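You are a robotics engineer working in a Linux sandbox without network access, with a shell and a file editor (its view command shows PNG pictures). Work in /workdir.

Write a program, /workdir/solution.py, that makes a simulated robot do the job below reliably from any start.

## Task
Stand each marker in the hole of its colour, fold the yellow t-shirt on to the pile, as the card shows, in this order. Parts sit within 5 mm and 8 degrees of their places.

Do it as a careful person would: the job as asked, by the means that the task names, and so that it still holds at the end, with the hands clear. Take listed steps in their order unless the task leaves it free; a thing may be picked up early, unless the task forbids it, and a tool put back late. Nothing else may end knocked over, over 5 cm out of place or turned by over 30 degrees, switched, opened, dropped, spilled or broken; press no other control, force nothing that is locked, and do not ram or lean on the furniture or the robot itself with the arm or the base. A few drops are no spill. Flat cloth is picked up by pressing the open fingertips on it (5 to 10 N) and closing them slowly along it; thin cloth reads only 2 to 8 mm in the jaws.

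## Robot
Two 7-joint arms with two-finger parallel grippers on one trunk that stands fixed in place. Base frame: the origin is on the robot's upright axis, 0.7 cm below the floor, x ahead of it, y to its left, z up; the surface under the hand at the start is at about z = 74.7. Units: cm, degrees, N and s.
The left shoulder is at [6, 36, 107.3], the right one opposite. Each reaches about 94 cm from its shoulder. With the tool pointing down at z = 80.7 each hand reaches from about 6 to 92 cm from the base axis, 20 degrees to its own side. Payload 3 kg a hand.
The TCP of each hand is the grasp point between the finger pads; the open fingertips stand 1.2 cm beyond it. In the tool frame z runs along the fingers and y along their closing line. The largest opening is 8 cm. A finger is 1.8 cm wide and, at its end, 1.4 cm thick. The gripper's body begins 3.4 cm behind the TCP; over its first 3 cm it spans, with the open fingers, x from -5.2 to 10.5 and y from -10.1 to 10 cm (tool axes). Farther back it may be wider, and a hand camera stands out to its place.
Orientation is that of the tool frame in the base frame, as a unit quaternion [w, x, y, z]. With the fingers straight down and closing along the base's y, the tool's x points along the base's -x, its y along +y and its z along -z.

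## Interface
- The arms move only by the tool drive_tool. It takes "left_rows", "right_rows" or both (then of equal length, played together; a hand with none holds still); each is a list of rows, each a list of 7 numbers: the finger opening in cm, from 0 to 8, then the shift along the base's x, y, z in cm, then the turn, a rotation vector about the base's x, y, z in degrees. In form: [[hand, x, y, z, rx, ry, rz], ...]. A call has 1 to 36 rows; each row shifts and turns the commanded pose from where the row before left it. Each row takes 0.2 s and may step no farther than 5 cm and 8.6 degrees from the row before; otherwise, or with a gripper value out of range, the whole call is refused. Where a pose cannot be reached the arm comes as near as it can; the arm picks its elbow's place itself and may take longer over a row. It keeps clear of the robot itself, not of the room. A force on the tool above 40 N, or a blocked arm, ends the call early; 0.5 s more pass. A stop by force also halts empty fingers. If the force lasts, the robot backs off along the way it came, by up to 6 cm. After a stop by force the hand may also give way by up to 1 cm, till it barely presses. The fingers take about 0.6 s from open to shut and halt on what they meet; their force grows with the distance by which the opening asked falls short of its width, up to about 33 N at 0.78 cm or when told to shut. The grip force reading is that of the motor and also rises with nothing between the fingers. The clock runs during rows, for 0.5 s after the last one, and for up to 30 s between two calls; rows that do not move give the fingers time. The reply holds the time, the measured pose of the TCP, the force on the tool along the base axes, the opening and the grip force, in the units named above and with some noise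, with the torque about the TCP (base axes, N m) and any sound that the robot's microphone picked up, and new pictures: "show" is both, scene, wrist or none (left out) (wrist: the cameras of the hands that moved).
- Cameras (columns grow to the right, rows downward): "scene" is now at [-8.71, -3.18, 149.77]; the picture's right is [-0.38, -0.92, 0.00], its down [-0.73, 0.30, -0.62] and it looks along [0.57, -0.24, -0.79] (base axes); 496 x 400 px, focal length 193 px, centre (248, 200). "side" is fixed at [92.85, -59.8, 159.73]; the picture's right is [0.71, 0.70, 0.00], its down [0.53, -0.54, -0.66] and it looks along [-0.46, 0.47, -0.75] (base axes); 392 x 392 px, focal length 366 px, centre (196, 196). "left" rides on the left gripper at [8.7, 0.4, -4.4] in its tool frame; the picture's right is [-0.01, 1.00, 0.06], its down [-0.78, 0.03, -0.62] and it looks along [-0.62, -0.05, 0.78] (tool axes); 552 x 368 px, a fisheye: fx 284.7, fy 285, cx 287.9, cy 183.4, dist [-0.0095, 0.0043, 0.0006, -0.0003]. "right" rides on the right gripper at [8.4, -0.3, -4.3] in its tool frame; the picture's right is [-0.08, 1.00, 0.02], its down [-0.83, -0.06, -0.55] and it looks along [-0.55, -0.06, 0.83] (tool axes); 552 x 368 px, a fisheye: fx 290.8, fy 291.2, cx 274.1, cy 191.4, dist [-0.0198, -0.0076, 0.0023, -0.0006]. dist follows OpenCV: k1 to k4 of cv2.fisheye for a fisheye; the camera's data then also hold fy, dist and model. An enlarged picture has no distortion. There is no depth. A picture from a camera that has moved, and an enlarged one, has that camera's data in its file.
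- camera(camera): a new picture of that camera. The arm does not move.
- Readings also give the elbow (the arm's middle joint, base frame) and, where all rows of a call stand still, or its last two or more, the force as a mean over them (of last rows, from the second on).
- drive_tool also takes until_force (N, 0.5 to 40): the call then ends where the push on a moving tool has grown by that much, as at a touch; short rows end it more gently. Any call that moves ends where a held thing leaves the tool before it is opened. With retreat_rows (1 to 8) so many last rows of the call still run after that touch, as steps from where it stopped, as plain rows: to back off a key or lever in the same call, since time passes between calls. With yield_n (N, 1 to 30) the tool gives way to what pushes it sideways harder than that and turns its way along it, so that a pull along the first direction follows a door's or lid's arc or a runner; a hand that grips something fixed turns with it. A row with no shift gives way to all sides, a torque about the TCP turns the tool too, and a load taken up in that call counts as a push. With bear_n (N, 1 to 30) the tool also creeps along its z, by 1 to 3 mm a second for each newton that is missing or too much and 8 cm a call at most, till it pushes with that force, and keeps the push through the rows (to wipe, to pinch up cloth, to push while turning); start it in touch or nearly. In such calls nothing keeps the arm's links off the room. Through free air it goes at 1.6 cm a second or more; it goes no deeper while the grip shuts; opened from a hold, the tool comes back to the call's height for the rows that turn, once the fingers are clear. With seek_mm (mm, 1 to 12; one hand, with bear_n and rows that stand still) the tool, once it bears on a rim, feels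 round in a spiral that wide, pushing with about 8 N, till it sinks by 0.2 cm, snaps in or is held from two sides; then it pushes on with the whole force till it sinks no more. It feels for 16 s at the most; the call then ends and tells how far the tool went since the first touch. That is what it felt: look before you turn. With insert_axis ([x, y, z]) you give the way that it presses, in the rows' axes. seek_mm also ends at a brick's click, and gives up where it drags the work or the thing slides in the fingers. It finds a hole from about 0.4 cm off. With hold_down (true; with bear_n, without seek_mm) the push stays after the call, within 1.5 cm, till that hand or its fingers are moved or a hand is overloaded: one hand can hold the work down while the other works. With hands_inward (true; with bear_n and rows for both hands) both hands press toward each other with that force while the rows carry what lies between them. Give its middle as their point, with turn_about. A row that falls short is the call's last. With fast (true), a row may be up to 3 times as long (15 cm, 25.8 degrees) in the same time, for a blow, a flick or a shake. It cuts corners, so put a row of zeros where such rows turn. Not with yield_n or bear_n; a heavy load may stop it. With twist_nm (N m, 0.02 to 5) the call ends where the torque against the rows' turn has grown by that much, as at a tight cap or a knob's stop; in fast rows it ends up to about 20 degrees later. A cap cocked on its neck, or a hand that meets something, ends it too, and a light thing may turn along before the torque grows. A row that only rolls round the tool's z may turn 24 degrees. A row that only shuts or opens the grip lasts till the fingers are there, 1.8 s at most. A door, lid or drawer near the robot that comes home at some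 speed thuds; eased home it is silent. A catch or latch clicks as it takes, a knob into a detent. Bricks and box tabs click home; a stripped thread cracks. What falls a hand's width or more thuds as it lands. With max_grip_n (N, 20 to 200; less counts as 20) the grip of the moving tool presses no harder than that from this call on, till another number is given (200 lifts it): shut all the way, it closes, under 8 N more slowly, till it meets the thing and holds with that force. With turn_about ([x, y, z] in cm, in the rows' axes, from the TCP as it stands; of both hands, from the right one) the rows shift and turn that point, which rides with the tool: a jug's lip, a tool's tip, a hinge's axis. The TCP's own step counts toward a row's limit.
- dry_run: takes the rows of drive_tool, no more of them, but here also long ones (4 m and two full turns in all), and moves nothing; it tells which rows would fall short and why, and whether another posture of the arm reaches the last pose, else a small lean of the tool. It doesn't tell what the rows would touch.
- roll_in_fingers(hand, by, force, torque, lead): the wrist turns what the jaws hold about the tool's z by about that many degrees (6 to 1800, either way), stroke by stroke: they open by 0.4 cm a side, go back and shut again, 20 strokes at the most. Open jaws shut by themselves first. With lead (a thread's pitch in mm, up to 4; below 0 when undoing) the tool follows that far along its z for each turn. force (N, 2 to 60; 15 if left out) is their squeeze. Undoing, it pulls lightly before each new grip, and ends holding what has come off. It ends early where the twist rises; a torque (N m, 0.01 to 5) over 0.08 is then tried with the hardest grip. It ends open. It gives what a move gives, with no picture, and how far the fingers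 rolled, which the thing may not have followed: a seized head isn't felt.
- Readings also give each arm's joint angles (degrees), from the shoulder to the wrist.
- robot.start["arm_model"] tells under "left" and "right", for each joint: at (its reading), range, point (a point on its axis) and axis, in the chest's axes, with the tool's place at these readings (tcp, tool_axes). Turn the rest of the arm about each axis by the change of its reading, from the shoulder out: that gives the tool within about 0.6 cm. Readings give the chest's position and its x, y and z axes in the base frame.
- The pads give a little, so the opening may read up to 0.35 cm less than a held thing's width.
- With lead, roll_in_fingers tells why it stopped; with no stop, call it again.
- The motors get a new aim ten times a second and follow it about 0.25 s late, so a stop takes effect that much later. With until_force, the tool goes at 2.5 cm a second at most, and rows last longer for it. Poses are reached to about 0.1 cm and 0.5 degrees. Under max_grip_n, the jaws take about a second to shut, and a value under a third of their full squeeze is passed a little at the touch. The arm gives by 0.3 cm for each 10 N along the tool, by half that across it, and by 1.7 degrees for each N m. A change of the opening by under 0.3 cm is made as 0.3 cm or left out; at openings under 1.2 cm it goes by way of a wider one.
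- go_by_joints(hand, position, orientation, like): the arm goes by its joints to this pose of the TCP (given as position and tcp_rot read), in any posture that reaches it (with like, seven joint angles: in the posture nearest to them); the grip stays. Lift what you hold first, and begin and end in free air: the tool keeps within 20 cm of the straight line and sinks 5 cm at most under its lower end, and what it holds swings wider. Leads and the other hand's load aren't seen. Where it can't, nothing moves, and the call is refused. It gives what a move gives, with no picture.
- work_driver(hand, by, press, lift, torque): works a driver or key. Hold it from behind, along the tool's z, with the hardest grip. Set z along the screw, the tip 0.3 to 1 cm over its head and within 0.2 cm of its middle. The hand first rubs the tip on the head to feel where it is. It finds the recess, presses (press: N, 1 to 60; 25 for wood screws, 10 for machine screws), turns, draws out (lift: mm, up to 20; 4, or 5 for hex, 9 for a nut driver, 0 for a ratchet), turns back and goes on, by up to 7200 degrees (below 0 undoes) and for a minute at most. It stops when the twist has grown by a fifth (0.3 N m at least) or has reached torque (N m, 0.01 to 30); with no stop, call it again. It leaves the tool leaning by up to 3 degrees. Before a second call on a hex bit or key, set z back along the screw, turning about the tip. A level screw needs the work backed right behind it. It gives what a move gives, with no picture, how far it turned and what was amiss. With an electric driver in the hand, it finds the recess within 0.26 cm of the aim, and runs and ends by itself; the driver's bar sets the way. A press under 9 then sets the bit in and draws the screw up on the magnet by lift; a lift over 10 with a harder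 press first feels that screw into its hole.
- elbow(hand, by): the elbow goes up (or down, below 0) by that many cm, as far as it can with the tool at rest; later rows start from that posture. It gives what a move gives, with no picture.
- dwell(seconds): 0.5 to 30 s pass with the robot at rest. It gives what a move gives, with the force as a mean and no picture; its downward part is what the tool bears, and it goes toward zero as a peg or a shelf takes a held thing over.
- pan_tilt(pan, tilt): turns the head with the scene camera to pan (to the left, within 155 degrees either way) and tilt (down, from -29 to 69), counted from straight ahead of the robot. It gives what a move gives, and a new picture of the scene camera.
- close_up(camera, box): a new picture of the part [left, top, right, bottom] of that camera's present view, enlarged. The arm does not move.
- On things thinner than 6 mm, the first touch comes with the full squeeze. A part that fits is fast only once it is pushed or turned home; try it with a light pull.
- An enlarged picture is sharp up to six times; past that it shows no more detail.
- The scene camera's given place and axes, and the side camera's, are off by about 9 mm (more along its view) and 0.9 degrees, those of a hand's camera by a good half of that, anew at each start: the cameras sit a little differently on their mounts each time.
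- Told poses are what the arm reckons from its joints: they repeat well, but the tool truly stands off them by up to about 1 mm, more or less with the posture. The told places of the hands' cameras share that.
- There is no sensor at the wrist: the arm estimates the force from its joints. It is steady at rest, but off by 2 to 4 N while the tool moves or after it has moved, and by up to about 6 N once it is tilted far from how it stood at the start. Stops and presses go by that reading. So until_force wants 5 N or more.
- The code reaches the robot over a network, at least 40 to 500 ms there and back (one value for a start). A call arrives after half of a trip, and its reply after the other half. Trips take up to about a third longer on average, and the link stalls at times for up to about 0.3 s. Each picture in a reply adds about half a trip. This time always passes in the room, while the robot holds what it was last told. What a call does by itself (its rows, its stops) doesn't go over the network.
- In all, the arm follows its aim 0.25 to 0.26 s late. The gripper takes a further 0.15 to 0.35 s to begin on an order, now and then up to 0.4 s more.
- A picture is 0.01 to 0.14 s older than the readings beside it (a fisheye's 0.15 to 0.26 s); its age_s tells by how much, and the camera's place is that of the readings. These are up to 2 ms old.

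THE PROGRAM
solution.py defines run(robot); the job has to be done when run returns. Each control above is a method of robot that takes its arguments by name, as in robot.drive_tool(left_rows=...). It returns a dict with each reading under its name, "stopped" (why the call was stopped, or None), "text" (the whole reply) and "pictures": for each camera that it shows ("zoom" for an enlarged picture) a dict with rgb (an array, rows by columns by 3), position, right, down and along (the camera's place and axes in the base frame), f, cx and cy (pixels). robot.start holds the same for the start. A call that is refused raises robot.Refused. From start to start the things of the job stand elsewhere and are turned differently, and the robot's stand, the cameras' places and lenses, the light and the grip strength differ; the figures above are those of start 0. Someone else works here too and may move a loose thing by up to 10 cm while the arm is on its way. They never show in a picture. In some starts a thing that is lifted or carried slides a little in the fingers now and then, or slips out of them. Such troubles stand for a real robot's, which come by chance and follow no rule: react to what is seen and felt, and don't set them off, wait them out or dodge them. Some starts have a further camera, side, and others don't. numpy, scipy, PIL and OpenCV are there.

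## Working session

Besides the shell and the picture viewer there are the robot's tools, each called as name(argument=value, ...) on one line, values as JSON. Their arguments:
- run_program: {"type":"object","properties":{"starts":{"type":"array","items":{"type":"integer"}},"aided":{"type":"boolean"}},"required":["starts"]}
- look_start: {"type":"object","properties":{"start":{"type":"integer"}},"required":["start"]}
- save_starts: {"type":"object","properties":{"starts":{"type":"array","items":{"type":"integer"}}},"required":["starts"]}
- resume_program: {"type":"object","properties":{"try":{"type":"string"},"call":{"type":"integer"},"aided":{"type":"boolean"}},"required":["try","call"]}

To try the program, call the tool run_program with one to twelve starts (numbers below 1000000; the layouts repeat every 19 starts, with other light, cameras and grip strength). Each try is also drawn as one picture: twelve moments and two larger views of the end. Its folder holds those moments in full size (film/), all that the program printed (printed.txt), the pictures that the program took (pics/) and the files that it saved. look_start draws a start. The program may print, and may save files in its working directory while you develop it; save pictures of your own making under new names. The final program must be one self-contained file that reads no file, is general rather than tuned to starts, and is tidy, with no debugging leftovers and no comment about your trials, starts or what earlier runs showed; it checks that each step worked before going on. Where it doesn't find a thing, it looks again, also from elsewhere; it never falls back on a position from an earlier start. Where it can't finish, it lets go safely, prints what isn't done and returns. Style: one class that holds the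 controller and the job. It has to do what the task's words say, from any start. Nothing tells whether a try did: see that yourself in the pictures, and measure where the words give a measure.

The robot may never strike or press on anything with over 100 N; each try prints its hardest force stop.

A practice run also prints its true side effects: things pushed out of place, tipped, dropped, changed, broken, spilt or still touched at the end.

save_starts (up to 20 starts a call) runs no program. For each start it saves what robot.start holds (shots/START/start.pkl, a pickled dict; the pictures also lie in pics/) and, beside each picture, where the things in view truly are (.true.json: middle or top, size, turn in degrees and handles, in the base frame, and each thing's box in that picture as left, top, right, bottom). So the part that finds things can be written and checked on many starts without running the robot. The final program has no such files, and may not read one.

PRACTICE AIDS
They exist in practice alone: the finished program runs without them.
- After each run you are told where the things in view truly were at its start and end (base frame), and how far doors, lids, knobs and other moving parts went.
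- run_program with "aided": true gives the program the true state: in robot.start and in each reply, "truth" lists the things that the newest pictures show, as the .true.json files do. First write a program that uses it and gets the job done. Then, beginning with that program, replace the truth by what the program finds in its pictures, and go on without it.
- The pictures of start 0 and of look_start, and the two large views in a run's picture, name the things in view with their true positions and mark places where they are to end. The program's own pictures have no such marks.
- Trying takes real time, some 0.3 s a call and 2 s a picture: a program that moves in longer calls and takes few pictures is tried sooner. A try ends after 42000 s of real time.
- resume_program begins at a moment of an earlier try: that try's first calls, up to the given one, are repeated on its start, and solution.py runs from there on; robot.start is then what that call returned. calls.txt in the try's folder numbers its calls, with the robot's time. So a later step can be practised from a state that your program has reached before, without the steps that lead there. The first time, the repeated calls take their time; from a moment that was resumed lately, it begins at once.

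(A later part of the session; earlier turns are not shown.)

```bash
cd /workdir; cat src/p2.py src/p3.py
```

```text
class Job:
    """The controller and the job."""

    def __init__(self, robot):
        self.robot = robot
        self.now = dict(robot.start)
        self.aim = {h: pose(np.zeros(3), grip=self.gap(h)) for h in HANDS}
        for hand in HANDS:
            self.aim[hand] = self.measured(hand)
        self.table = 74.2
        self.tones = self.dropped_at = self.pile_home = None
        self.misses = 0
        self.chance = np.random.default_rng(0)

    # -------------------------------------------------------------- moving

    def gap(self, hand):
        return float(np.clip(self.now[hand + "_finger_gap"], 0, 8))

    def measured(self, hand):
        w, x, y, z = self.now[hand + "_tcp_rot"]
        turn = Rotation.from_quat([x, y, z, w]).as_matrix() * [-1, 1, -1]
        yaw, tilt, roll = Rotation.from_matrix(turn).as_euler("ZYX", degrees=True)
        aim = self.aim[hand]
        return pose(self.now[hand + "_position"], near(yaw, aim[3]), tilt, roll, aim[6])

    def changed(self, hand, shift=(0, 0, 0), **parts):
        """The hand's present aim, shifted and with some of its parts replaced."""
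        new = self.aim[hand].copy()
        new[:3] += shift
        for name, value in parts.items():
            new[("x", "y", "z", "yaw", "tilt", "roll", "grip").index(name)] = value
        return new

    def move(self, ways, step=4.8, rest=0, skips=4, **options):
        """Drives one hand or both through lists of poses, in step with each other.

        step is the longest shift in a row: one number, or one for each pose.
        Rows that are out of reach on the way are skipped, a few times at most.
        Returns whether the hands came to the last poses.
        """
        ways = {h: np.atleast_2d(w) for h, w in ways.items()}
        track = {h: [self.aim[h]] for h in ways}
        legs = len(next(iter(ways.values())))
        for i, longest in enumerate(np.broadcast_to(step, legs)):
            change = {h: ways[h][i] - track[h][-1] for h in ways}
            count = max(max(norm(c[:3]) / longest, abs(c[6]) / longest / 1.5,
                            np.hypot(abs(c[3]) + abs(c[5]), c[4]) / 8) for c in change.values())
            for hand in ways:
                rows = max(1, int(np.ceil(count - 1e-6)))
                track[hand] += list(np.linspace(track[hand][-1], ways[hand][i], rows + 1)[1:])
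        track = {h: np.array(t + t[-1:] * rest) for h, t in track.items()}
        rows = {}
        for hand in ways:
            part = track[hand][:37]
            turns = Rotation.from_euler("ZYX", part[:, 3:6], degrees=True)
            rows[hand + "_rows"] = np.column_stack([
                np.clip(part[1:, 6], 0, 8), np.diff(part[:, :3], axis=0),
                (turns[1:] * turns[:-1].inv()).as_rotvec(degrees=True)]).tolist()
        self.now.update(self.robot.drive_tool(**rows, **options))
        self.aim.update({h: t[:37][-1].copy() for h, t in track.items()})
        stopped, pressing = bool(self.now["stopped"]), "bear_n" in options
        arrived = all(self.is_at(h, self.aim[h]) for h in ways)
        if stopped or pressing or not arrived:
            self.aim.update({h: self.measured(h) for h in ways})
        onward = 37
        if not (arrived or pressing):
            onward = 3 + int(sum(norm((t[:37] - self.measured(h))[:, :6]) for h, t in track.items()).argmin())
            skips -= 1
            if skips >= 0 and "the other arm" in self.now["text"]:
                self.raise_elbows()
        if not stopped and skips >= 0 and len(next(iter(track.values()))) > onward:
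            return self.move({h: t[onward:] for h, t in track.items()}, np.max(step), 0, skips, **options)
        return not stopped and (arrived or pressing)

    def raise_elbows(self):
        for hand in HANDS:
            if abs(self.now[hand + "_joint angles"][2]) > 15:
                with suppress(self.robot.Refused):
                    self.now.update(self.robot.elbow(hand=hand, by=15))

    def is_at(self, hand, goal):
        off = self.measured(hand) - goal
        return norm(off[:3]) < 1.0 and np.abs(off[3:6]).max() < 5

    def trim(self, goals, within=0.12):
        """Removes what is left between the measured poses and the goals."""
        for _ in range(3):
            off = {h: g - self.measured(h) for h, g in goals.items()}
            if all(norm(o[:3]) < within and np.abs(o[3:6]).max() < 1.2 for o in off.values()):
                break
            if any(norm(o[:3]) > 4 for o in off.values()):
                return False
            for hand in goals:
                self.aim[hand] = self.measured(hand)
            if not self.move(goals, step=2, rest=1):
                return False
        return all(norm((g - self.measured(h))[:3]) < 3 * within for h, g in goals.items())

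    def travel(self, goals, clear=17.0, **options):
        """Goes to the goals by way of a height at which nothing stands."""
        ways = {}
        for hand, goal in goals.items():
            up, over = self.aim[hand].copy(), np.array(goal)
            up[2], over[2] = (max(z, self.table + clear) for z in (up[2], over[2]))
            ways[hand] = [up, over, goal + pose(min(3.2, over[2] - goal[2]) * UP), goal]
        return self.move(ways, step=(4.8, 4.8, 3.5, 0.8), **options)

    def parked(self, hand):
        return pose([30, 48 * SIDE[hand], 120], grip=8)

    def lift(self, hand):
        return self.aim[hand][2] > self.table + 16 or self.move(
            {hand: reaching(hand, self.changed(hand, z=self.table + 20))}, skips=1)

    def park(self, *hands):
        """Takes hands out of the head camera's sight; one that is hemmed in goes last."""
        goals = {h: self.parked(h) for h in hands or HANDS}
        goals = {h: g for h, g in goals.items() if norm(g - self.aim[h]) > 1}
        if goals:
            self.travel(goals, skips=0)
        hemmed_in = [h for h in goals if not self.lift(h)]
        for hand in sorted(goals, key=hemmed_in.count):
            self.lift(hand)
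            twist = (np.abs(self.now[hand + "_joint angles"])[[0, 2, 4]] * [1, 3, 1]).max()
            if (twist > 45 or not self.is_at(hand, goals[hand])) and not self.unwind(hand, goals[hand]):
                self.travel({hand: goals[hand]})

    def unwind(self, hand, goal):
        """Goes to a pose in free air by the joints, into a posture with the elbow up."""
        x, y, z, w = Rotation.from_matrix(tool_axes(goal[3:6])).as_quat()
        wrist = goal[:3] - 20 * tool_axes(goal[3:6])[:, 2]
        swing = -SIDE[hand] * bearing(wrist[:2] - [6, 36 * SIDE[hand]])
        spin = swing + SIDE[hand] * goal[3]
        bend = goal[4] * np.sin(np.radians(spin))
        easy = [swing, 10, 0, 115, float(bend), 70, float(np.clip(spin - 0.4 * bend, -200, 110))]
        try:
            self.now.update(self.robot.go_by_joints(
                hand=hand, position=goal[:3].tolist(), orientation=[w, x, y, z], like=easy))
        except self.robot.Refused:
            return False
        self.aim[hand][:6] = goal[:6]
        self.aim[hand] = self.measured(hand)
        return self.is_at(hand, goal)

    # ------------------------------------------------------------- looking

    def hand_picture(self, hand):
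        return remounted(self.robot.camera(camera=hand)["pictures"][hand], self.mount[hand])

    def head_picture(self, points):
        """An enlarged picture of the head camera that holds all these points."""
        size = np.array(self.head["rgb"].shape[1::-1], float)
        pixels = project(remounted(self.head, self.mount["scene"]), np.reshape(points, (-1, 3)))
        low, high = pixels.min(0), pixels.max(0)
        half = size / 2 * np.clip(((high - low) / size).max(), 1 / 7, 1)
        middle = np.clip((low + high) / 2, half, size - half)
        box = np.round([*(middle - half), *(middle + half)]).astype(int).tolist()
        cam = self.robot.close_up(camera="scene", box=box)["pictures"]["zoom"]
        return remounted(cam, self.mount["scene"])

    def head_picture_of(self, centre, half):
        return self.head_picture(centre + half * at(np.vstack([np.eye(2), -np.eye(2)]), 0))

    def viewpoint(self, target, distance, yaw, tilt):
        """The pose from which a hand's camera sees the target clear of the fingers."""
        sight = np.array([-np.sin(np.radians(27)), 0, np.cos(np.radians(27))])
        point = target - tool_axes([yaw, tilt, 0]) @ (HAND_CAMERA + distance * sight)
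        return pose(point, yaw, tilt, grip=8)

    def find_boards(self):
        """Rough places of the pile and of the markers' board."""
        for pan, tilt in ((0, 48), (-20, 52), (20, 52), (0, 38)):
            self.head = self.robot.pan_tilt(pan=pan, tilt=tilt)["pictures"]["scene"]
            grid = level_plane((55, 0), self.table + 2, (30, 85), 0.4)
            r, g, b = log_colours(sample(self.head, grid), 0.5)
            blue = blobs(pile_mask(r, g, b, 98.5), 500)
            if not blue:
                continue
            pile = grid[ndimage.binary_fill_holes(blue[0])].mean(0)
            score = (norm(grid - pile) > 40).astype(float)
            for tint, share, size, power in ((np.minimum(g - r, g - b), 99.9, 70, 0.3),
                                             (np.minimum(b - r, 2 * (b - g)), 99.9, 70, 0.3), (b - g, 96, 45, 1.0)):
                tint = tint - ndimage.median_filter(tint[::4, ::4], 31).repeat(4, 0).repeat(4, 1)[:len(r), :r.shape[1]]
                mask = tint > np.percentile(tint[norm(grid - pile) > 25], share)
                score *= ndimage.uniform_filter(mask.astype(float), size).clip(0) ** power
            if score.max() > 0.005:
                score = ndimage.gaussian_filter(score, 5)
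                return pile[:2], grid.reshape(-1, 3)[score.argmax(), :2] + [3, 0]
        raise RuntimeError("the pile and the markers' board are not to be seen")

    def survey(self):
        """Looks at both boards from several sides, to learn how the cameras sit."""
        self.park()
        self.mount = {name: np.zeros(6) for name in HANDS + ("scene",)}
        self.pile_spot, self.board_spot = self.find_boards()
        spots = {"left": at(self.pile_spot, self.table + 4), "right": at(self.board_spot, self.table + 1)}
        from_head = {h: self.head_picture_of(spots[h], 21) for h in HANDS}
        views = {h: [] for h in HANDS}
        for yaw, tilt in ((0, 32), (-65, 10), (0, -8), (80, -5), (130, 25)):
            goals = {h: self.viewpoint(spots[h], 34, -SIDE[h] * yaw, tilt) for h in HANDS}
            self.move(goals, rest=3)
            for hand in HANDS:
                views[hand].append((hand, self.hand_picture(hand)))
        groups = [(views[h] + [("scene", from_head[h])], spots[h]) for h in HANDS]
        self.calibrate(groups)
        self.views = {h: [remounted(c, self.mount[h]) for _, c in views[h]] for h in HANDS}
        self.park()
        self.map_table()
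        self.feel_table()
        self.find_holes()

    def calibrate(self, groups):
        """Finds the mounting errors with which all pictures agree."""
        names = list(self.mount)
        spread = np.tile([0.01, 0.01, 0.01, 0.5, 0.5, 0.5], 3)
        tracks = [list(track_features([c for _, c in views], level_plane(spot, spot[2], (22, 20), 0.1)))
                  for views, spot in groups]
        if min(seen.shape[1] for _, seen in tracks) < 6:
            raise RuntimeError("the cameras do not show the same things")

        def solve(errors):
            mount = dict(zip(names, (errors * spread).reshape(3, 6)))
            return [triangulate([remounted(c, mount[n]) for n, c in views], *track)
                    for (views, _), track in zip(groups, tracks)]

        def misfit(errors, weights):
            return np.concatenate([(miss * w[:, None]).ravel() / 0.003 for (_, miss), w in zip(solve(errors), weights)] + [errors])

        errors = np.zeros(18)
        for limit in (0.03, 0.015, 0.008, 0.005, 0.004, 0.004):
            weights = [np.exp(-(norm(miss).max(0) / limit) ** 2) for _, miss in solve(errors)]
            errors = optimize.least_squares(misfit, errors, args=(weights,), max_nfev=4).x
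        self.mount = dict(zip(names, (errors * spread).reshape(3, 6)))
        points = solve(errors)[1][0][weights[1] >= min(0.3, np.median(weights[1]))]
        self.table = float(np.percentile(points[:, 2], 12)) - 0.5

    def inland(self, points):
        """How far points lie beyond the table's near edge."""
        return (points[..., :2] - self.table_edge) @ heading(self.table_angle)

    def map_table(self):
        """Maps the bare top of the table, and the room that the shirt has on it."""
        middle = (self.pile_spot + self.board_spot) / 2
        grid = level_plane((55, middle[1] - 15), self.table, (42, 68), 0.4)
        cam = self.head_picture(at([[30, middle[1] + 48], [30, middle[1] - 72], [90, middle[1]],
                                    [16, middle[1]]], self.table))
        image = sample(cam, grid)
        g = log_colours(image)[1]
        yellow, red = yellowness(image)
        between = (np.abs(grid[..., 0] - 57) < 18) & (np.abs(grid[..., 1] - middle[1]) < 24)
        yellow, red = yellow - np.median(yellow[between]), red - np.median(red[between])

        best = (-np.inf, None, None)
        starts = at(np.column_stack([np.arange(16, 42, 0.3), np.zeros(87)]), 0)[:, None, :2]
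        for angle in np.arange(-14, 14.1, 0.5):
            ahead, along = axes(angle)
            lines = starts + np.arange(-24, 28)[:, None] * along
            drop = grid_values(grid, g, lines + 0.8 * ahead) - grid_values(grid, g, lines - 0.8 * ahead)
            drop = np.percentile(drop, 25, axis=1)
            drop *= np.median(grid_values(grid, g, lines + 2 * ahead), axis=1) > np.median(g[between]) - 0.6
            if drop.max() > best[0]:
                best = (drop.max(), angle, starts[drop.argmax(), 0])
        _, self.table_angle, self.table_edge = best
        on_top = self.inland(grid) > 0

        bare = (yellow > -0.17) & (yellow < 0.16) & (np.abs(red) < 0.1)
        self.bare = morph(morph(bare, cv2.MORPH_CLOSE, 1), cv2.MORPH_OPEN, 3) & on_top
        from_board, from_pile = (norm(grid[..., :2] - spot) for spot in (self.board_spot, self.pile_spot))
        self.board, self.tall = np.zeros_like(on_top), np.zeros_like(on_top)
        for board in blobs(morph(yellow < -0.17, cv2.MORPH_OPEN, 2) & on_top & (from_board < 18), 500)[:1]:
            self.board = hull_of(board)
        strokes = cv2.morphologyEx(log_colours(image, 0.5)[1], cv2.MORPH_BLACKHAT, np.ones((9, 9), np.uint8)) > 0.15
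        strokes &= (grid[..., 0] > 72) & (from_board > 22) & (from_pile > 20) & morph(yellow < 0.1, cv2.MORPH_ERODE, 2)
        for text in blobs(morph(morph(strokes, cv2.MORPH_CLOSE, 7), cv2.MORPH_OPEN, 1), 150):
            self.tall |= morph(hull_of(text), cv2.MORPH_DILATE, 4)
        self.map_grid, self.on_top = grid, on_top

    def feel_table(self):
        """Finds the table's height with the fingertips."""
        grid = self.map_grid
        cost = norm(grid[..., :2] - (self.board_spot + [0, -22])) + 100 * (signed_distance(self.bare, 0.4) < 11)
< truncated lines 285-304 >
...:
            mask = colour_mask(image, colour)
            score = cv2.filter2D(mask.astype(np.float32), -1, kernel)
            if score.max() > 0.4:
                mask &= norm(grid - grid.reshape(-1, 3)[score.argmax()]) < 2.2
                moments = cv2.moments(cv2.convexHull(np.argwhere(blobs(mask)[0]).astype(np.int32)))
                rings[colour] = grid_points(grid, np.array([moments["m01"], moments["m10"]]) / moments["m00"])
        return rings

    def find_holes(self):
        """Places the stand's holes from the survey's pictures."""
        cams = self.views["right"] + [self.head_picture_of(at(self.board_spot, self.table + 2), 21)]
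        rings = [self.rings_in(cam, self.table + 4.8) for cam in cams]
        seen = np.array([[c in found for c in COLOURS] for found in rings], float)
        if seen.sum(0).min() < 2:
            raise RuntimeError("the stand's holes are not to be seen")
        pixels = [project(cam, [found.get(c, UP) for c in COLOURS]) for cam, found in zip(cams, rings)]
        holes, _ = triangulate(cams, pixels, seen)
        holes[:, 2] = np.clip(holes[:, 2].mean(), self.table + 4.2, self.table + 5.4)
        self.holes = dict(zip(COLOURS, holes))

    def stands(self, cam, colour):
        """Whether the marker is seen upright in its hole."""
        hole = self.holes[colour]
        sideways = unit(np.cross(UP, hole - cam["position"]))
        mask = colour_mask(sample(cam, plane(hole + 5 * UP, UP, sideways, (2, 1.6), 0.1)), colour)
        return np.mean((mask.sum(1) > 3) & (mask.sum(1) < 23)) > 0.9

    def marker_in(self, cam, colour, centre, half):
        """The two ends of a marker that lies near centre, or None."""
        grid = level_plane(centre, self.table + 1.2, (half, half), max(0.08, half / 250))
        mask = colour_mask(sample(cam, grid), colour)
        hole = self.holes[colour]
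        return bar_of(grid, mask & (norm(to_height(cam, grid, hole[2]) - hole) > 2.1))

    def look_at_stand(self):
        """Follows the stand if it has moved; returns the colours that do not stand in it, from left to right."""
        cam = self.head_picture_of(np.mean(list(self.holes.values()), 0), 18)
        for colour, ring in self.rings_in(cam, self.holes["red"][2]).items():
            if norm(ring - self.holes[colour]) > 0.3 and not self.stands(cam, colour):
                self.holes[colour] = ring
        return sorted((c for c in COLOURS if not self.stands(cam, c)), key=lambda c: -self.holes[c][1])

    def look_at_markers(self):
        """Returns the ends of the markers that do not stand yet (None if not found)."""
        self.park("right")
        lying = dict.fromkeys(self.look_at_stand())
        for half in (32, 55):
            if any(ends is None for ends in lying.values()):
                cam = self.head_picture_of(at(self.board_spot, self.table), half)
                for colour in [c for c in lying if lying[c] is None]:
                    lying[colour] = self.marker_in(cam, colour, self.board_spot, half)
        for shift, yaw in (((14, 0), 150), ((-8, -8), 0), ((0, 16), 60), ((0, -24), 60)):
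            if any(ends is None for ends in lying.values()):
                spot = at(self.board_spot + shift, self.table)
                self.travel({"right": self.viewpoint(spot, 38, yaw, 20)}, rest=3)
                cam = self.hand_picture("right")
                for colour in [c for c in lying if lying[c] is None]:
                    lying[colour] = self.marker_in(cam, colour, spot, 28)
        return lying

    def handy(self, ends, others):
        """Whether the leaning hand has the room and the reach to take this marker near its cap."""
        yaw = bearing(ends[1] - ends[0])
        grasp = ends[1, :2] - 2.3 * heading(yaw)
        along, across = ((np.array(list(self.holes.values()))[:, :2] - grasp) @ axes(yaw).T).T
        stretch = stretch_of("right", at(grasp, self.table + 12), tool_axes([yaw, MARKER_TILT, 0])[:, 2])
        return (not np.any((along > -15) & (along < 20) & (np.abs(across) < 13.8))
                and abs(yaw) < 125 and 26 < stretch < 67 and self.leeway(grasp, others) > 3.9)

    def leeway(self, point, others):
        return min([norm(np.linspace(*ends, 25)[:, :2] - point).min() for ends in others] + [50])

    def take_marker(self, colour, ends, tilt, others):
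        """Takes a lying marker: near its cap if the hand leans, else near its middle.

        Returns its ends as they lay, or None if it is not in the hand.
        """
        grasp = None
        for _ in range(5):
            cap = unit((ends[1] - ends[0])[:2])
            if tilt:
                point, yaw = ends[1, :2] - 2.0 * cap, bearing(cap)
            else:
                points = [ends.mean(0)[:2] + s * cap for s in (0, 1, -1, 2, -2)]
                point = max(points, key=lambda p: min(self.leeway(p, others), self.leeway(p, [self.row()]) - 2.2, 3.8))
                yaw = near(bearing(cap), 10 if grasp is None else grasp[3], 180)
            raised = grid_values(self.map_grid, self.board, point + box_points((-1.5, 1.5), (-1.5, 1.5)))
            floor = self.table + 0.6 * (raised.max() > 0.5)
            new = pose(at(point, floor + (1.55 if tilt else 1.4)), yaw, tilt, grip=2.6)
            if grasp is not None and norm(new[:2] - grasp[:2]) < 1.0 and abs(new[3] - grasp[3]) < 8:
                break
            hover = new + pose(at(-(2.0 if tilt else -2.0) * heading(yaw), 9), grip=5.4)
            if not self.travel({"right": hover}, rest=2):
                return None
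            grasp = new
            cam = self.hand_picture("right")
            ends = self.marker_in(cam, colour, ends.mean(0), 16)
            if ends is None:
                return None
            ends = to_height(cam, ends, floor + 0.75)
        else:
            return None
        above = new + pose(2.6 * UP)
        self.move({"right": self.changed("right", grip=new[6])}, rest=2)
        if self.move({"right": [new + pose(6 * UP), above]}, step=2.5, rest=1) and self.trim({"right": above}):
            if not self.move({"right": new}, step=0.4, until_force=8):
                self.move({"right": self.changed("right", 0.15 * UP)})
        if self.aim["right"][2] > new[2] + 0.65:
            return None
        self.move({"right": self.changed("right", grip=0)}, step=0.4, rest=3)
        self.taken_at = self.aim["right"].copy()
        if 1.0 < self.gap("right") < 2.0:
            self.move({"right": self.changed("right", 3 * UP)}, step=1.5)
        if 1.0 < self.gap("right") < 2.0:
            return ends
        self.move({"right": [self.changed("right", grip=2.8), self.changed("right", 5 * UP, grip=2.8)]}, step=1)
        return None

    def free_place(self, others):
        """Where on the bare table a marker would lie handy: its middle and its way."""
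        grid = self.map_grid
        bare = signed_distance(self.bare, 0.4)
        low = signed_distance(morph(self.bare | (self.board > 0), cv2.MORPH_CLOSE, 4)
                              | (grid[..., 0] < 36), 0.4)
        spots = box_points((38, 66), (self.board_spot[1] - 40, self.board_spot[1] + 25), 1.5)
        for spot in spots[np.argsort(norm(spots - self.board_spot + [4, 10]))]:
            for way in (0, -30, 30, -60, 60, -90):
                frame = axes(way)
                ends = spot + np.outer([-6, 6], frame[0])
                if (grid_values(grid, bare, np.linspace(*ends, 7)).min() > 3.5
                        and grid_values(grid, low, spot + box_points((2, 13), (-11, 11), 2) @ frame).min() > 0
                        and min(self.leeway(p, others) for p in np.linspace(*ends, 7)) > 4.8
                        and all(self.handy(ends + slack, others) for slack in box_points((-1, 1), (-1, 1), 3))):
                    return spot, way
        raise RuntimeError("there is no free place to lay a marker down")

    def shift_marker(self, colour, ends, others):
        """Lays a marker where the leaning hand can take it."""
        spot, way = self.free_place(others)
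        ends = self.take_marker(colour, ends, 0, others)
        if ends is None:
            return
        cap = unit((ends[1] - ends[0])[:2])
        point = spot + heading(way) * ((self.taken_at[:2] - ends.mean(0)[:2]) @ cap)
        yaw = near(self.taken_at[3] + way - bearing(cap), bearing(point - [6, -36]) + 45)
        away = -4 * heading(self.stand_angle()) if self.leeway(self.taken_at[:2], [self.row()]) < 9 else (0, 0)
        height = self.table + (17 if self.standing else 8.5)
        down = pose(at(point, self.table + 1.5), yaw)
        if self.move({"right": [self.changed("right", z=height), self.changed("right", at(away, 0), z=height),
                                pose(at(point, height), yaw), down + pose(UP)]}, step=3):
            self.move({"right": down}, step=0.4, until_force=8)
        self.move({"right": self.changed("right", grip=3)}, step=0.7, rest=2)

    def row(self):
        holes = sorted(self.holes.values(), key=lambda hole: hole[1])
        return np.array([holes[0], holes[-1]])

    def stand_angle(self):
        return bearing(self.row()[1] - self.row()[0]) - 90

    def marker_in_hand(self, colour):
        """The held marker's foot and its upward axis, in the tool frame."""
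        hand = self.measured("right")
        tool = tool_axes(hand[3:6])
        cam = self.head_picture_of(hand[:3] - 4 * UP, 11)
        upward = unit(UP - tool[2, 1] * tool[:, 1])
        grid = plane(hand[:3] - 7.5 * upward, upward, np.cross(upward, tool[:, 1]), (5.5, 7), 0.06)
        parts = [grid[b] for b in blobs(colour_mask(sample(cam, grid), colour), 300)[:3]]
        if not parts:
            return None
        points = np.concatenate(parts)
        middle = points.mean(0)
        axis = np.linalg.svd(points - middle, full_matrices=False)[2][0]
        axis *= np.sign(axis[2])
        low, high = np.percentile((points - middle) @ axis, [0.2, 99.8])
        shaft = points[np.abs((points - middle) @ axis - (low + high) / 2) < (high - low) / 2 - 1.0]
        if high - low < 5 or len(shaft) < 200:
            return None
        sideways = np.cross(axis, tool[:, 1])
        slope, offset = np.polyfit((shaft - middle) @ axis, (shaft - middle) @ sideways, 1)
        sight = unit(middle - cam["position"])
        low += 0.5 * abs(sight @ axis) / np.sqrt(1 - (sight @ axis) ** 2)
        foot = middle + low * axis + (offset + slope * low) * sideways
        return (foot - hand[:3]) @ tool, unit(axis + slope * sideways) @ tool

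    def feel_into_hole(self, entry, depth):
        """Lowers the marker; where its foot meets the rim, tries again a little to each side."""
        offsets = [radius * heading(entry[3] + turn + half) for radius, turns in ((0.28, (0, 60, 120)), (0.55, (0, 30, 150, 90)))
                   for turn in turns for half in (0, 180)]
        for offset in [(0, 0)] + offsets:
            over = entry + pose(at(offset, 0.7))
            self.move({"right": [self.changed("right", z=over[2]), over]}, step=1.5, rest=1)
            if not self.trim({"right": over}, 0.09) or self.gap("right") < 0.9:
                return False
            self.move({"right": entry + pose(at(offset, -depth))}, step=0.3, until_force=6)
            if entry[2] - self.measured("right")[2] > 0.9:
                return True
        return False

    def insert_marker(self, colour):
        """Turns the held marker upright, lowers it into its hole and lets go."""
        def shown(height):
            hole = self.holes[colour]
            return pose(hole + [3, -2.5, height], bearing(hole - shoulder("right")) + 95, MARKER_TILT - 90)

        for _ in range(2):
            self.move({"right": self.changed("right", z=max(self.aim["right"][2], self.table + 26))}, step=3.5, skips=0)
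            if not self.unwind("right", shown(25)):
                self.move({"right": [self.changed("right", yaw=shown(25)[3]), shown(25)]}, step=3.5)
            self.look_at_stand()
            self.move({"right": [shown(22), shown(13.5)]}, step=3, rest=2)
            held = self.marker_in_hand(colour) if self.gap("right") > 0.9 else None
            if held is None:
                break
            (foot, axis), hole = held, self.holes[colour]
            tilt = float(np.clip(-np.degrees(np.arctan2(-axis[0], -axis[2])), -75, -30))
            for yaw in self.stand_angle() + np.arange(135, 80, -5):
                tool = tool_axes([yaw, tilt, 0])
                if stretch_of("right", hole - tool @ foot, tool[:, 2]) < 68:
                    break
            if (tool @ axis)[2] < 0.995 or -(tool @ foot)[2] < 6.5:
                break
            entry = pose(hole - tool @ foot, yaw, tilt)
            self.move({"right": [entry + pose(3 * UP), entry + pose(UP)]}, step=1.5)
            lowest = entry[2] + (HAND_SHAPE @ tool[2]).min()
            if self.feel_into_hole(entry, min(2.8, lowest - self.table - 1.3)):
                self.move({"right": self.changed("right", grip=3.0)}, step=0.5, rest=3)
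                back = at(-2.2 * heading(yaw), 1.5)
                self.move({"right": [self.changed("right", back), self.changed("right", back + 14 * UP)]}, step=2.5)
                return
        self.lay_marker_down()

    def lay_marker_down(self):
        """Puts a marker that did not go in back on the table."""
        if self.aim["right"][6] == 0 and self.gap("right") > 0.9:
            spot, way = self.free_place(self.lying_about)
            down = pose(at(spot + 4 * heading(way), self.table + 1.6), way, MARKER_TILT)
            self.travel({"right": down + pose(6 * UP)}, clear=24)
            self.move({"right": down}, step=0.5, until_force=6)
        self.move({"right": self.changed("right", grip=3)}, step=0.7, rest=2)

    def stand_markers(self):
        """Fills the holes from left to right; the hand then never meets a standing marker."""
        for _ in range(14):
            lying = self.look_at_markers()
            self.standing = len(COLOURS) - len(lying)
            found = {c: ends for c, ends in lying.items() if ends is not None}
            if not found:
                break
            others = {c: [ends for k, ends in found.items() if k != c] for c in found}
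            awkward = [c for c in found if not self.handy(found[c], [])]
            colour = min(awkward, key=lambda c: self.leeway(found[c].mean(0)[:2], [self.row()]),
                         default=next(iter(found)))
            self.lying_about = others[colour]
            if not self.handy(found[colour], others[colour]):
                self.shift_marker(colour, found[colour], others[colour])
            elif self.take_marker(colour, found[colour], MARKER_TILT, others[colour]) is not None:
                self.insert_marker(colour)
        else:
            lying = self.look_at_markers()
        return [f"the {colour} marker does not stand in its hole" for colour in lying]
```

```bash
cd /workdir; sed -n 280,292p src/p2.py; sed -n 1,14p src/p3.py; sed -n 1,250p src/p4.py
```

```text
    def feel_table(self):
        """Finds the table's height with the fingertips."""
        grid = self.map_grid
        cost = norm(grid[..., :2] - (self.board_spot + [0, -22])) + 100 * (signed_distance(self.bare, 0.4) < 11)
        spot = grid.reshape(-1, 3)[cost.argmin()]
        self.travel({"right": pose(at(spot, self.table + TIP + 1.5), grip=3)}, rest=2)
        self.move({"right": self.changed("right", -4.5 * UP)}, step=0.15, until_force=6)
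        if not self.now["stopped"]:
            raise RuntimeError("the table is not where the cameras show it")
        self.move({"right": self.aim["right"]}, rest=6, bear_n=6)
        self.table = self.measured("right")[2] - TIP
        self.park("right")

    # ------------------------------------------------------------- markers

    def rings_in(self, cam, z, colours=COLOURS):
        """The middles of the coloured rings that a picture shows at the height z."""
        grid = level_plane(self.board_spot + [6, 0], z, (22, 22), 0.1)
        image = sample(cam, grid)
        radius = np.hypot(*np.mgrid[-24:25, -24:25]) * 0.1
        ring, hole, rim = (1.0 < radius) & (radius < 1.4), radius < 0.65, (1.95 < radius) & (radius < 2.4)
        kernel = ring / ring.sum() - hole / hole.sum() - rim / rim.sum()
        rings = {}
        for colour in colours:
            mask = colour_mask(image, colour)
            score = cv2.filter2D(mask.astype(np.float32), -1, kernel)

    # ------------------------------------------- seeing the pile and the room

    def from_above(self, centre, hand="left", yaw=0, distance=36):
        """A picture that a hand takes straight down on a spot."""
        goal = {hand: reaching(hand, self.viewpoint(at(centre, self.table + 4), distance, yaw, 27))}
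        if not self.travel(goal, rest=3):
            self.park()
            self.travel(goal, rest=3)
        cam = self.hand_picture(hand)
        self.park("right")
        return cam

    def pile_in(self, cam, centre):
        """The pile's middle, the way its collar points and its size, or None."""
        grid = level_plane(centre, self.table + PILE_HEIGHT - 1, (26, 26), 0.12)
        r, g, b = log_colours(sample(cam, grid))
        parts = blobs(morph(pile_mask(r, g, b, 97), cv2.MORPH_OPEN, 3), 10000)
        if not parts:
            return None
        top = hull_of(parts[0])
        middle, size, angle = cv2.minAreaRect(outline_of(grid, top).astype(np.float32))
        face = hull_of(blobs(top & (r > np.median(r[top]) + 0.4))[0])
        eyes = morph(face, cv2.MORPH_ERODE, 5) & (r < np.median(r[face]) - 0.7)
        if not eyes.any() or not 15 < min(size) < max(size) < 27:
            return None
        collar = bearing(grid[eyes].mean(0) - grid[face].mean(0))
        angle = near(near(angle + 90 * (size[1] > size[0]), collar, 180), 0)
        rims = {}
        for end in (-1, 1):
            strip = level_plane(middle + 14 * end * heading(angle), self.table + 0.6, (3.2, 6), 0.1, angle + 90 - 90 * end)
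            yellow = np.median(yellowness(sample(cam, strip))[0], axis=1)
            rims[end] = np.clip(17.2 - 0.1 * (yellow < np.median(yellow[:12]) - 0.17).argmax(), 12.2, 15)
        return SimpleNamespace(middle=np.array(middle), angle=angle, length=max(size), width=min(size), rims=rims)

    def look_at_pile(self):
        for _ in range(3):
            pile = self.pile_in(self.from_above(self.pile_spot), self.pile_spot)
            if pile is None:
                self.park()
                self.pile_spot = self.find_boards()[0]
                continue
            centred = norm(pile.middle - self.pile_spot) < 5
            self.pile, self.pile_spot = pile, pile.middle
            if centred:
                return self.map_room()
        raise RuntimeError("the pile is not to be seen")

    def map_room(self):
        """Maps how high things stand on the table, and the room between them."""
        grid = self.map_grid[..., :2]
        along, across = np.moveaxis(np.abs((grid - self.pile.middle) @ axes(self.pile.angle).T), -1, 0)
        pile = (along < self.pile.length / 2) & (across < self.pile.width / 2)
        under_pile = (along < self.pile.length / 2 + 4.5) & (across < self.pile.width / 2 + 1.5)
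        row = np.min([norm(grid - point[:2]) for point in np.linspace(*self.row(), 9)], 0)
        card = np.clip(3 * (signed_distance(self.tall, 0.4) + 1), 0, 27)
        self.heights = np.max([0.6 * (self.board | under_pile), (PILE_HEIGHT - 0.3) * pile,
                               5.2 * (row < 4.2), 14.5 * (row < 2.4), card], 0)
        self.room = signed_distance(self.on_top & (self.heights < 1), 0.4)
        self.flat = signed_distance(self.on_top & (self.heights == 0), 0.4)
        between = (grid[..., 1] < self.pile_spot[1]) & (grid[..., 1] > self.board_spot[1])
        self.middle = grid.reshape(-1, 2)[np.where(between, self.flat - 0.6 * np.abs(grid[..., 0] - 52), 0).argmax()]

    def best_place(self, cloth, pairs, ways):
        """The origin and the way of the frame in which a piece of cloth lies best.

        The points of the cloth have to lie clear of everything, and the pairs of
        points (left, right) have to be easy to pinch for the two hands.
        """
        best = (np.inf, None, None)
        for way in ways:
            origins = level_plane(self.middle - cloth.mean(0) @ axes(way), 0, (15, 15), 1.0)[..., :2]
            points = origins[..., None, :] + cloth @ axes(way)
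            cost = (excess(1.5, grid_values(self.map_grid, self.room, points)) ** 2).sum(-1) / 3
            cost += excess(1, grid_values(self.map_grid, self.flat, points)).sum(-1) / 4
            cost += abs(way - np.mean(ways)) / 12 + norm(points.mean(-2) - self.middle) / 10
            for pair in np.array(pairs) @ axes(way):
                facing, lean = bearing(pair[0] - pair[1]) - 90, lean_apart(norm(pair[0] - pair[1]))
                leeway = ([(0, lean + sway) for sway in (0, -8, 8)] if lean
                          else [(turn, tilt) for turn in (0, -30, 30) for tilt in (0, -15, 24)])
                for hand, own, other in zip(HANDS, pair, pair[::-1]):
                    yaw, hindered = facing - 90 * SIDE[hand], 40 if lean or hand == "left" else 16
                    cost += np.min([self.pinch_cost(hand, origins + own, yaw + turn, tilt, hindered)
                                    + abs(turn) / 8 for turn, tilt in leeway], 0)
                    cost += crowding(hand, origins + own, origins + other, 1 if lean else 0) ** 2 / 4
            cost = ndimage.gaussian_filter(cost, 1.8)
            if cost.min() < best[0]:
                best = (cost.min(), origins.reshape(-1, 2)[cost.argmin()], way)
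        return best[1:]

    # ---------------------------------------------------- seeing the shirt

    def shirt_in(self, cam, grid, tones, share=0.5):
        """What a picture shows of the shirt on a grid, given how yellow table and cloth are."""
        res = norm(grid[0, 1] - grid[0, 0])
        image = sample(cam, grid)
        (yellow, red), bright = yellowness(image), log_colours(image)[0]
        stand = np.min([norm(to_height(cam, grid, h[2] - 2) - h + 2 * UP) for h in self.holes.values()], 0)
        level, on_table = tones[0] + share * (tones[1] - tones[0]), self.inland(to_height(cam, grid, self.table)) > 0
        mask = (yellow > level) & (red < 0.6 * yellow) & (stand > 5)
        overhang = signed_distance(morph(mask & on_table, cv2.MORPH_OPEN, 5), res) > -5
        mask &= on_table | (overhang & (bright > np.percentile(bright, 80) - 0.88))
        parts = blobs(morph(morph(mask, cv2.MORPH_OPEN, 2), cv2.MORPH_CLOSE, 2), 60 / res ** 2)
        if not parts:
            return None
        cloth = max(parts, key=lambda part: (yellow[part] - level).sum())
        white = (yellow < min(tones[0] - 0.08, 0.45 * tones[1])) & (bright > np.median(bright[cloth]) - 0.3)
        mask = ndimage.binary_fill_holes(cloth)
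        for patch in blobs(morph(white, cv2.MORPH_OPEN, 1) & ~mask, 4 / res ** 2):
            if (patch & hull_of(mask)).sum() > 0.8 * patch.sum():
                mask = ndimage.binary_fill_holes(mask | morph(patch, cv2.MORPH_DILATE, 2))
        picture = morph(mask & (yellow < 0.5 * tones[1]), cv2.MORPH_OPEN, 2)
        return SimpleNamespace(grid=grid, mask=mask, outline=outline_of(grid, mask), middle=grid[mask].mean(0)[:2],
                               area=mask.sum() * res ** 2, yellow=cloth, picture=picture, face_up=picture.sum() * res ** 2 > 15)

    def tones_in(self, cam, grid):
        """How yellow the table and the shirt look in a picture."""
        image = sample(cam, grid)
        yellow, shown = yellowness(image)[0], morph(image.max(-1) > 25, cv2.MORPH_ERODE, 3)
        bare = grid_values(self.map_grid, self.bare & (self.flat > 2), grid) > 0.5
        wood = np.percentile(yellow[shown & bare & (norm(grid[..., :2] - self.middle) < 38)], 35)
        cloth = np.sort(yellow[shown])[-int(80 / norm(grid[0, 1] - grid[0, 0]) ** 2)]
        return wood, max(np.median(yellow[shown & (yellow >= (wood + cloth) / 2)]), wood + 0.2)

    def look_at_shirt(self, height=0.5):
        """The shirt on the table, with its edges taken to lie at that height."""
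        for half in (34, 60):
            grid = level_plane(self.middle, self.table + height, (38, half + 4), 0.2)
            frame = self.middle + np.array([[-32, 0], [-20, half], [-20, -half], [30, half], [30, -half]])
            cam = self.head_picture(at(frame, self.table))
            self.tones = self.tones or self.tones_in(cam, grid)
            seen = self.shirt_in(cam, grid, self.tones)
            if seen and (half == 60 or np.abs(seen.outline - self.middle)[:, 1].max() < half):
                return seen
        raise RuntimeError("the yellow t-shirt is not to be seen")

    def shirt_from_above(self, centre, height, *view):
        cam, grid = self.from_above(centre, *view), level_plane(centre, self.table + height, (28, 36), 0.2)
        seen = self.shirt_in(cam, grid, self.tones_in(cam, grid), 0.58)
        if seen is None:
            raise RuntimeError("the t-shirt is not where it was laid")
        return seen

    def look_at_hanging(self, hands):
        """The cloth that hangs from the hands, seen in the upright plane through them."""
        top = np.mean([self.aim[h][:3] for h in hands], 0)
        grid = plane(top - (28 + TIP) * UP, UP, (0, 1, 0), (28, 20), 0.2)
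        seen = self.shirt_in(self.head_picture(grid[::18, ::18]), grid, self.tones)
        if seen is None or not self.holds(hands):
            raise RuntimeError("the t-shirt slipped out of the fingers")
        seen.length = top[2] - grid[seen.mask][:, 2].min() - 3
        seen.by_hem = seen.yellow[20:35, 60:140].mean() > 0.9 and seen.mask[40:170, 40:160].mean() > 0.96
        seen.face_up = seen.picture[110:210, 60:140].sum() * 0.2 ** 2 > 15
        return seen

    # --------------------------------------------------- handling the cloth

    def cleared(self, goal):
        """The goal, raised till the hand touches nothing."""
        points = goal[:3] + HAND_SHAPE @ tool_axes(goal[3:6]).T
        sunk = self.table + 0.3 + grid_values(self.map_grid, self.heights, points) - points[:, 2]
        return goal + pose(max(sunk.max(), 0) * UP)

    def feasible(self, goals):
        """The goals, leaning and raised as far as the arms need to reach them and to keep clear."""
        for hand, other in zip(goals, reversed(goals)):
            own = goals[hand][:2]
            lean = min(3 * crowding(hand, own, goals[other][:2], 4), 20) * at(unit(own - shoulder(hand)[:2]), 0)
            goals = {h: turned(g, -SIDE[h] * lean) for h, g in goals.items()}
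        return {h: self.cleared(reaching(h, g)) for h, g in goals.items()}

    def pinch_cost(self, hand, points, yaw, tilt, hindered=np.inf):
        """How hard it is for a hand to pinch at these points of the table; things in its way cost hindered at most."""
        points, tool = at(points, self.table + TIP), tool_axes([yaw, tilt, 0])
        shape = points[..., None, :] + HAND_SHAPE @ tool.T
        sunk = (self.table + grid_values(self.map_grid, self.heights, shape) - shape[..., 2]).max(-1)
        stretch, twist = stretch_of(hand, points, tool[:, 2]), np.abs(near(yaw - easy_yaw(hand, points), 0))
        return (abs(tilt) / 8 + excess(twist, 100) / 15 + excess(30, stretch)
                + excess(stretch, 68) ** 2 / 2 + np.minimum(20 * excess(sunk, 1.0), hindered))

    def grasp_pose(self, hand, points, yaws, opening, tilts=(0, -10, 12, -20, 24), costs=0.0):
        """The easiest pinch at one of the points, and its cost; the first yaws are preferred."""
        points = np.atleast_2d(points)
        cost = np.array([[self.pinch_cost(hand, points, yaw, tilt) + costs + rank for tilt in tilts]
                         for rank, yaw in enumerate(yaws)])
        i, k, n = np.unravel_index(cost.argmin(), cost.shape)
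        yaw = near(yaws[i], easy_yaw(hand, points[n]))
        return cost.min(), self.cleared(pose(at(points[n], self.table + TIP), yaw, tilts[k], 0, opening))

    def both_hands(self, points, facing, height, lead=0.0):
        """Poses of both hands side by side, cameras outward, leaning apart if they are close.

        The fingers close along the facing direction and point that way by lead.
        """
        tilt = lean_apart(norm(points["left"] - points["right"]))
        return self.feasible({h: pose(at(points[h], self.table + height), facing - 90 * SIDE[h], tilt, lead * SIDE[h])
                              for h in HANDS})

    def holds(self, hands):
        return all(0.08 < self.gap(h) < 2.5 for h in hands)

    def can_pinch(self, hand, grasp):
        return self.pinch_cost(hand, grasp, *grasp[3:5]) < 20

    def come_to(self, grasps):
        """Sets the fingers down, with no arm's shoulder joint turned round."""
        self.travel(grasps)
        for hand, grasp in grasps.items():
            if abs(self.now[hand + "_joint angles"][0]) > 100:
                above = reaching(hand, self.changed(hand, z=self.table + 30))
                self.move({hand: above}, skips=0)
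                self.unwind(hand, above)
                self.travel({hand: grasp})
        return all(norm((g - self.aim[h])[:2]) < 1 and self.aim[h][2] - g[2] < 2.5 for h, g in grasps.items())

    def pinch(self, grasps):
        """Presses the open fingers on the cloth and shuts them; lets go unless all hold."""
        if not all(self.can_pinch(h, g) for h, g in grasps.items()):
            return False
        if self.come_to(grasps) and self.gather(grasps):
            return True
        self.let_go(grasps)
        return False

    def gather(self, hands):
        """Closes the pressed fingers slowly along the cloth; a hand that stays empty tries once more, wider."""
        openings = {h: self.aim[h][6] for h in hands}
        for again in (False, True):
            if again:
                self.move({h: [self.changed(h, UP), self.changed(h, UP, grip=o), self.changed(h, 0.3 * UP, grip=o)]
                           for h, o in openings.items()}, step=1)
            drop = max(self.aim[h][2] - self.table - TIP - grid_values(self.map_grid, self.heights, [self.aim[h]])[0]
                       for h in openings)
            rest = int(np.clip(3.2 + 3 * drop, 4, 14))
            ways = {h: [self.aim[h]] * rest + [self.changed(h, grip=grip) for grip in (*np.linspace(o, 1.3, 5)[1:], 0)]
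                    for h, o in openings.items()}
            if not self.move(ways, bear_n=7) or max(self.gap(h) for h in ways) > 1.2:
                self.move({h: self.changed(h, grip=0) for h in ways})
            openings = {h: min(o + 1.6, 8) for h, o in openings.items() if not self.holds([h])}
            if not openings:
                return True
        return False

    def carry(self, way, step=3.5):
        """Takes the cloth through a list of poses of one hand or both."""
        arrived = self.move({h: [goals[h] for goals in way] for h in way[0]}, step=step)
        if not self.holds(way[0]):
            raise RuntimeError("the t-shirt slipped out of the fingers")
        if not arrived and max(norm((g - self.aim[h])[:3]) for h, g in way[-1].items()) > 3:
            raise RuntimeError("the hands could not carry the t-shirt all the way")
```

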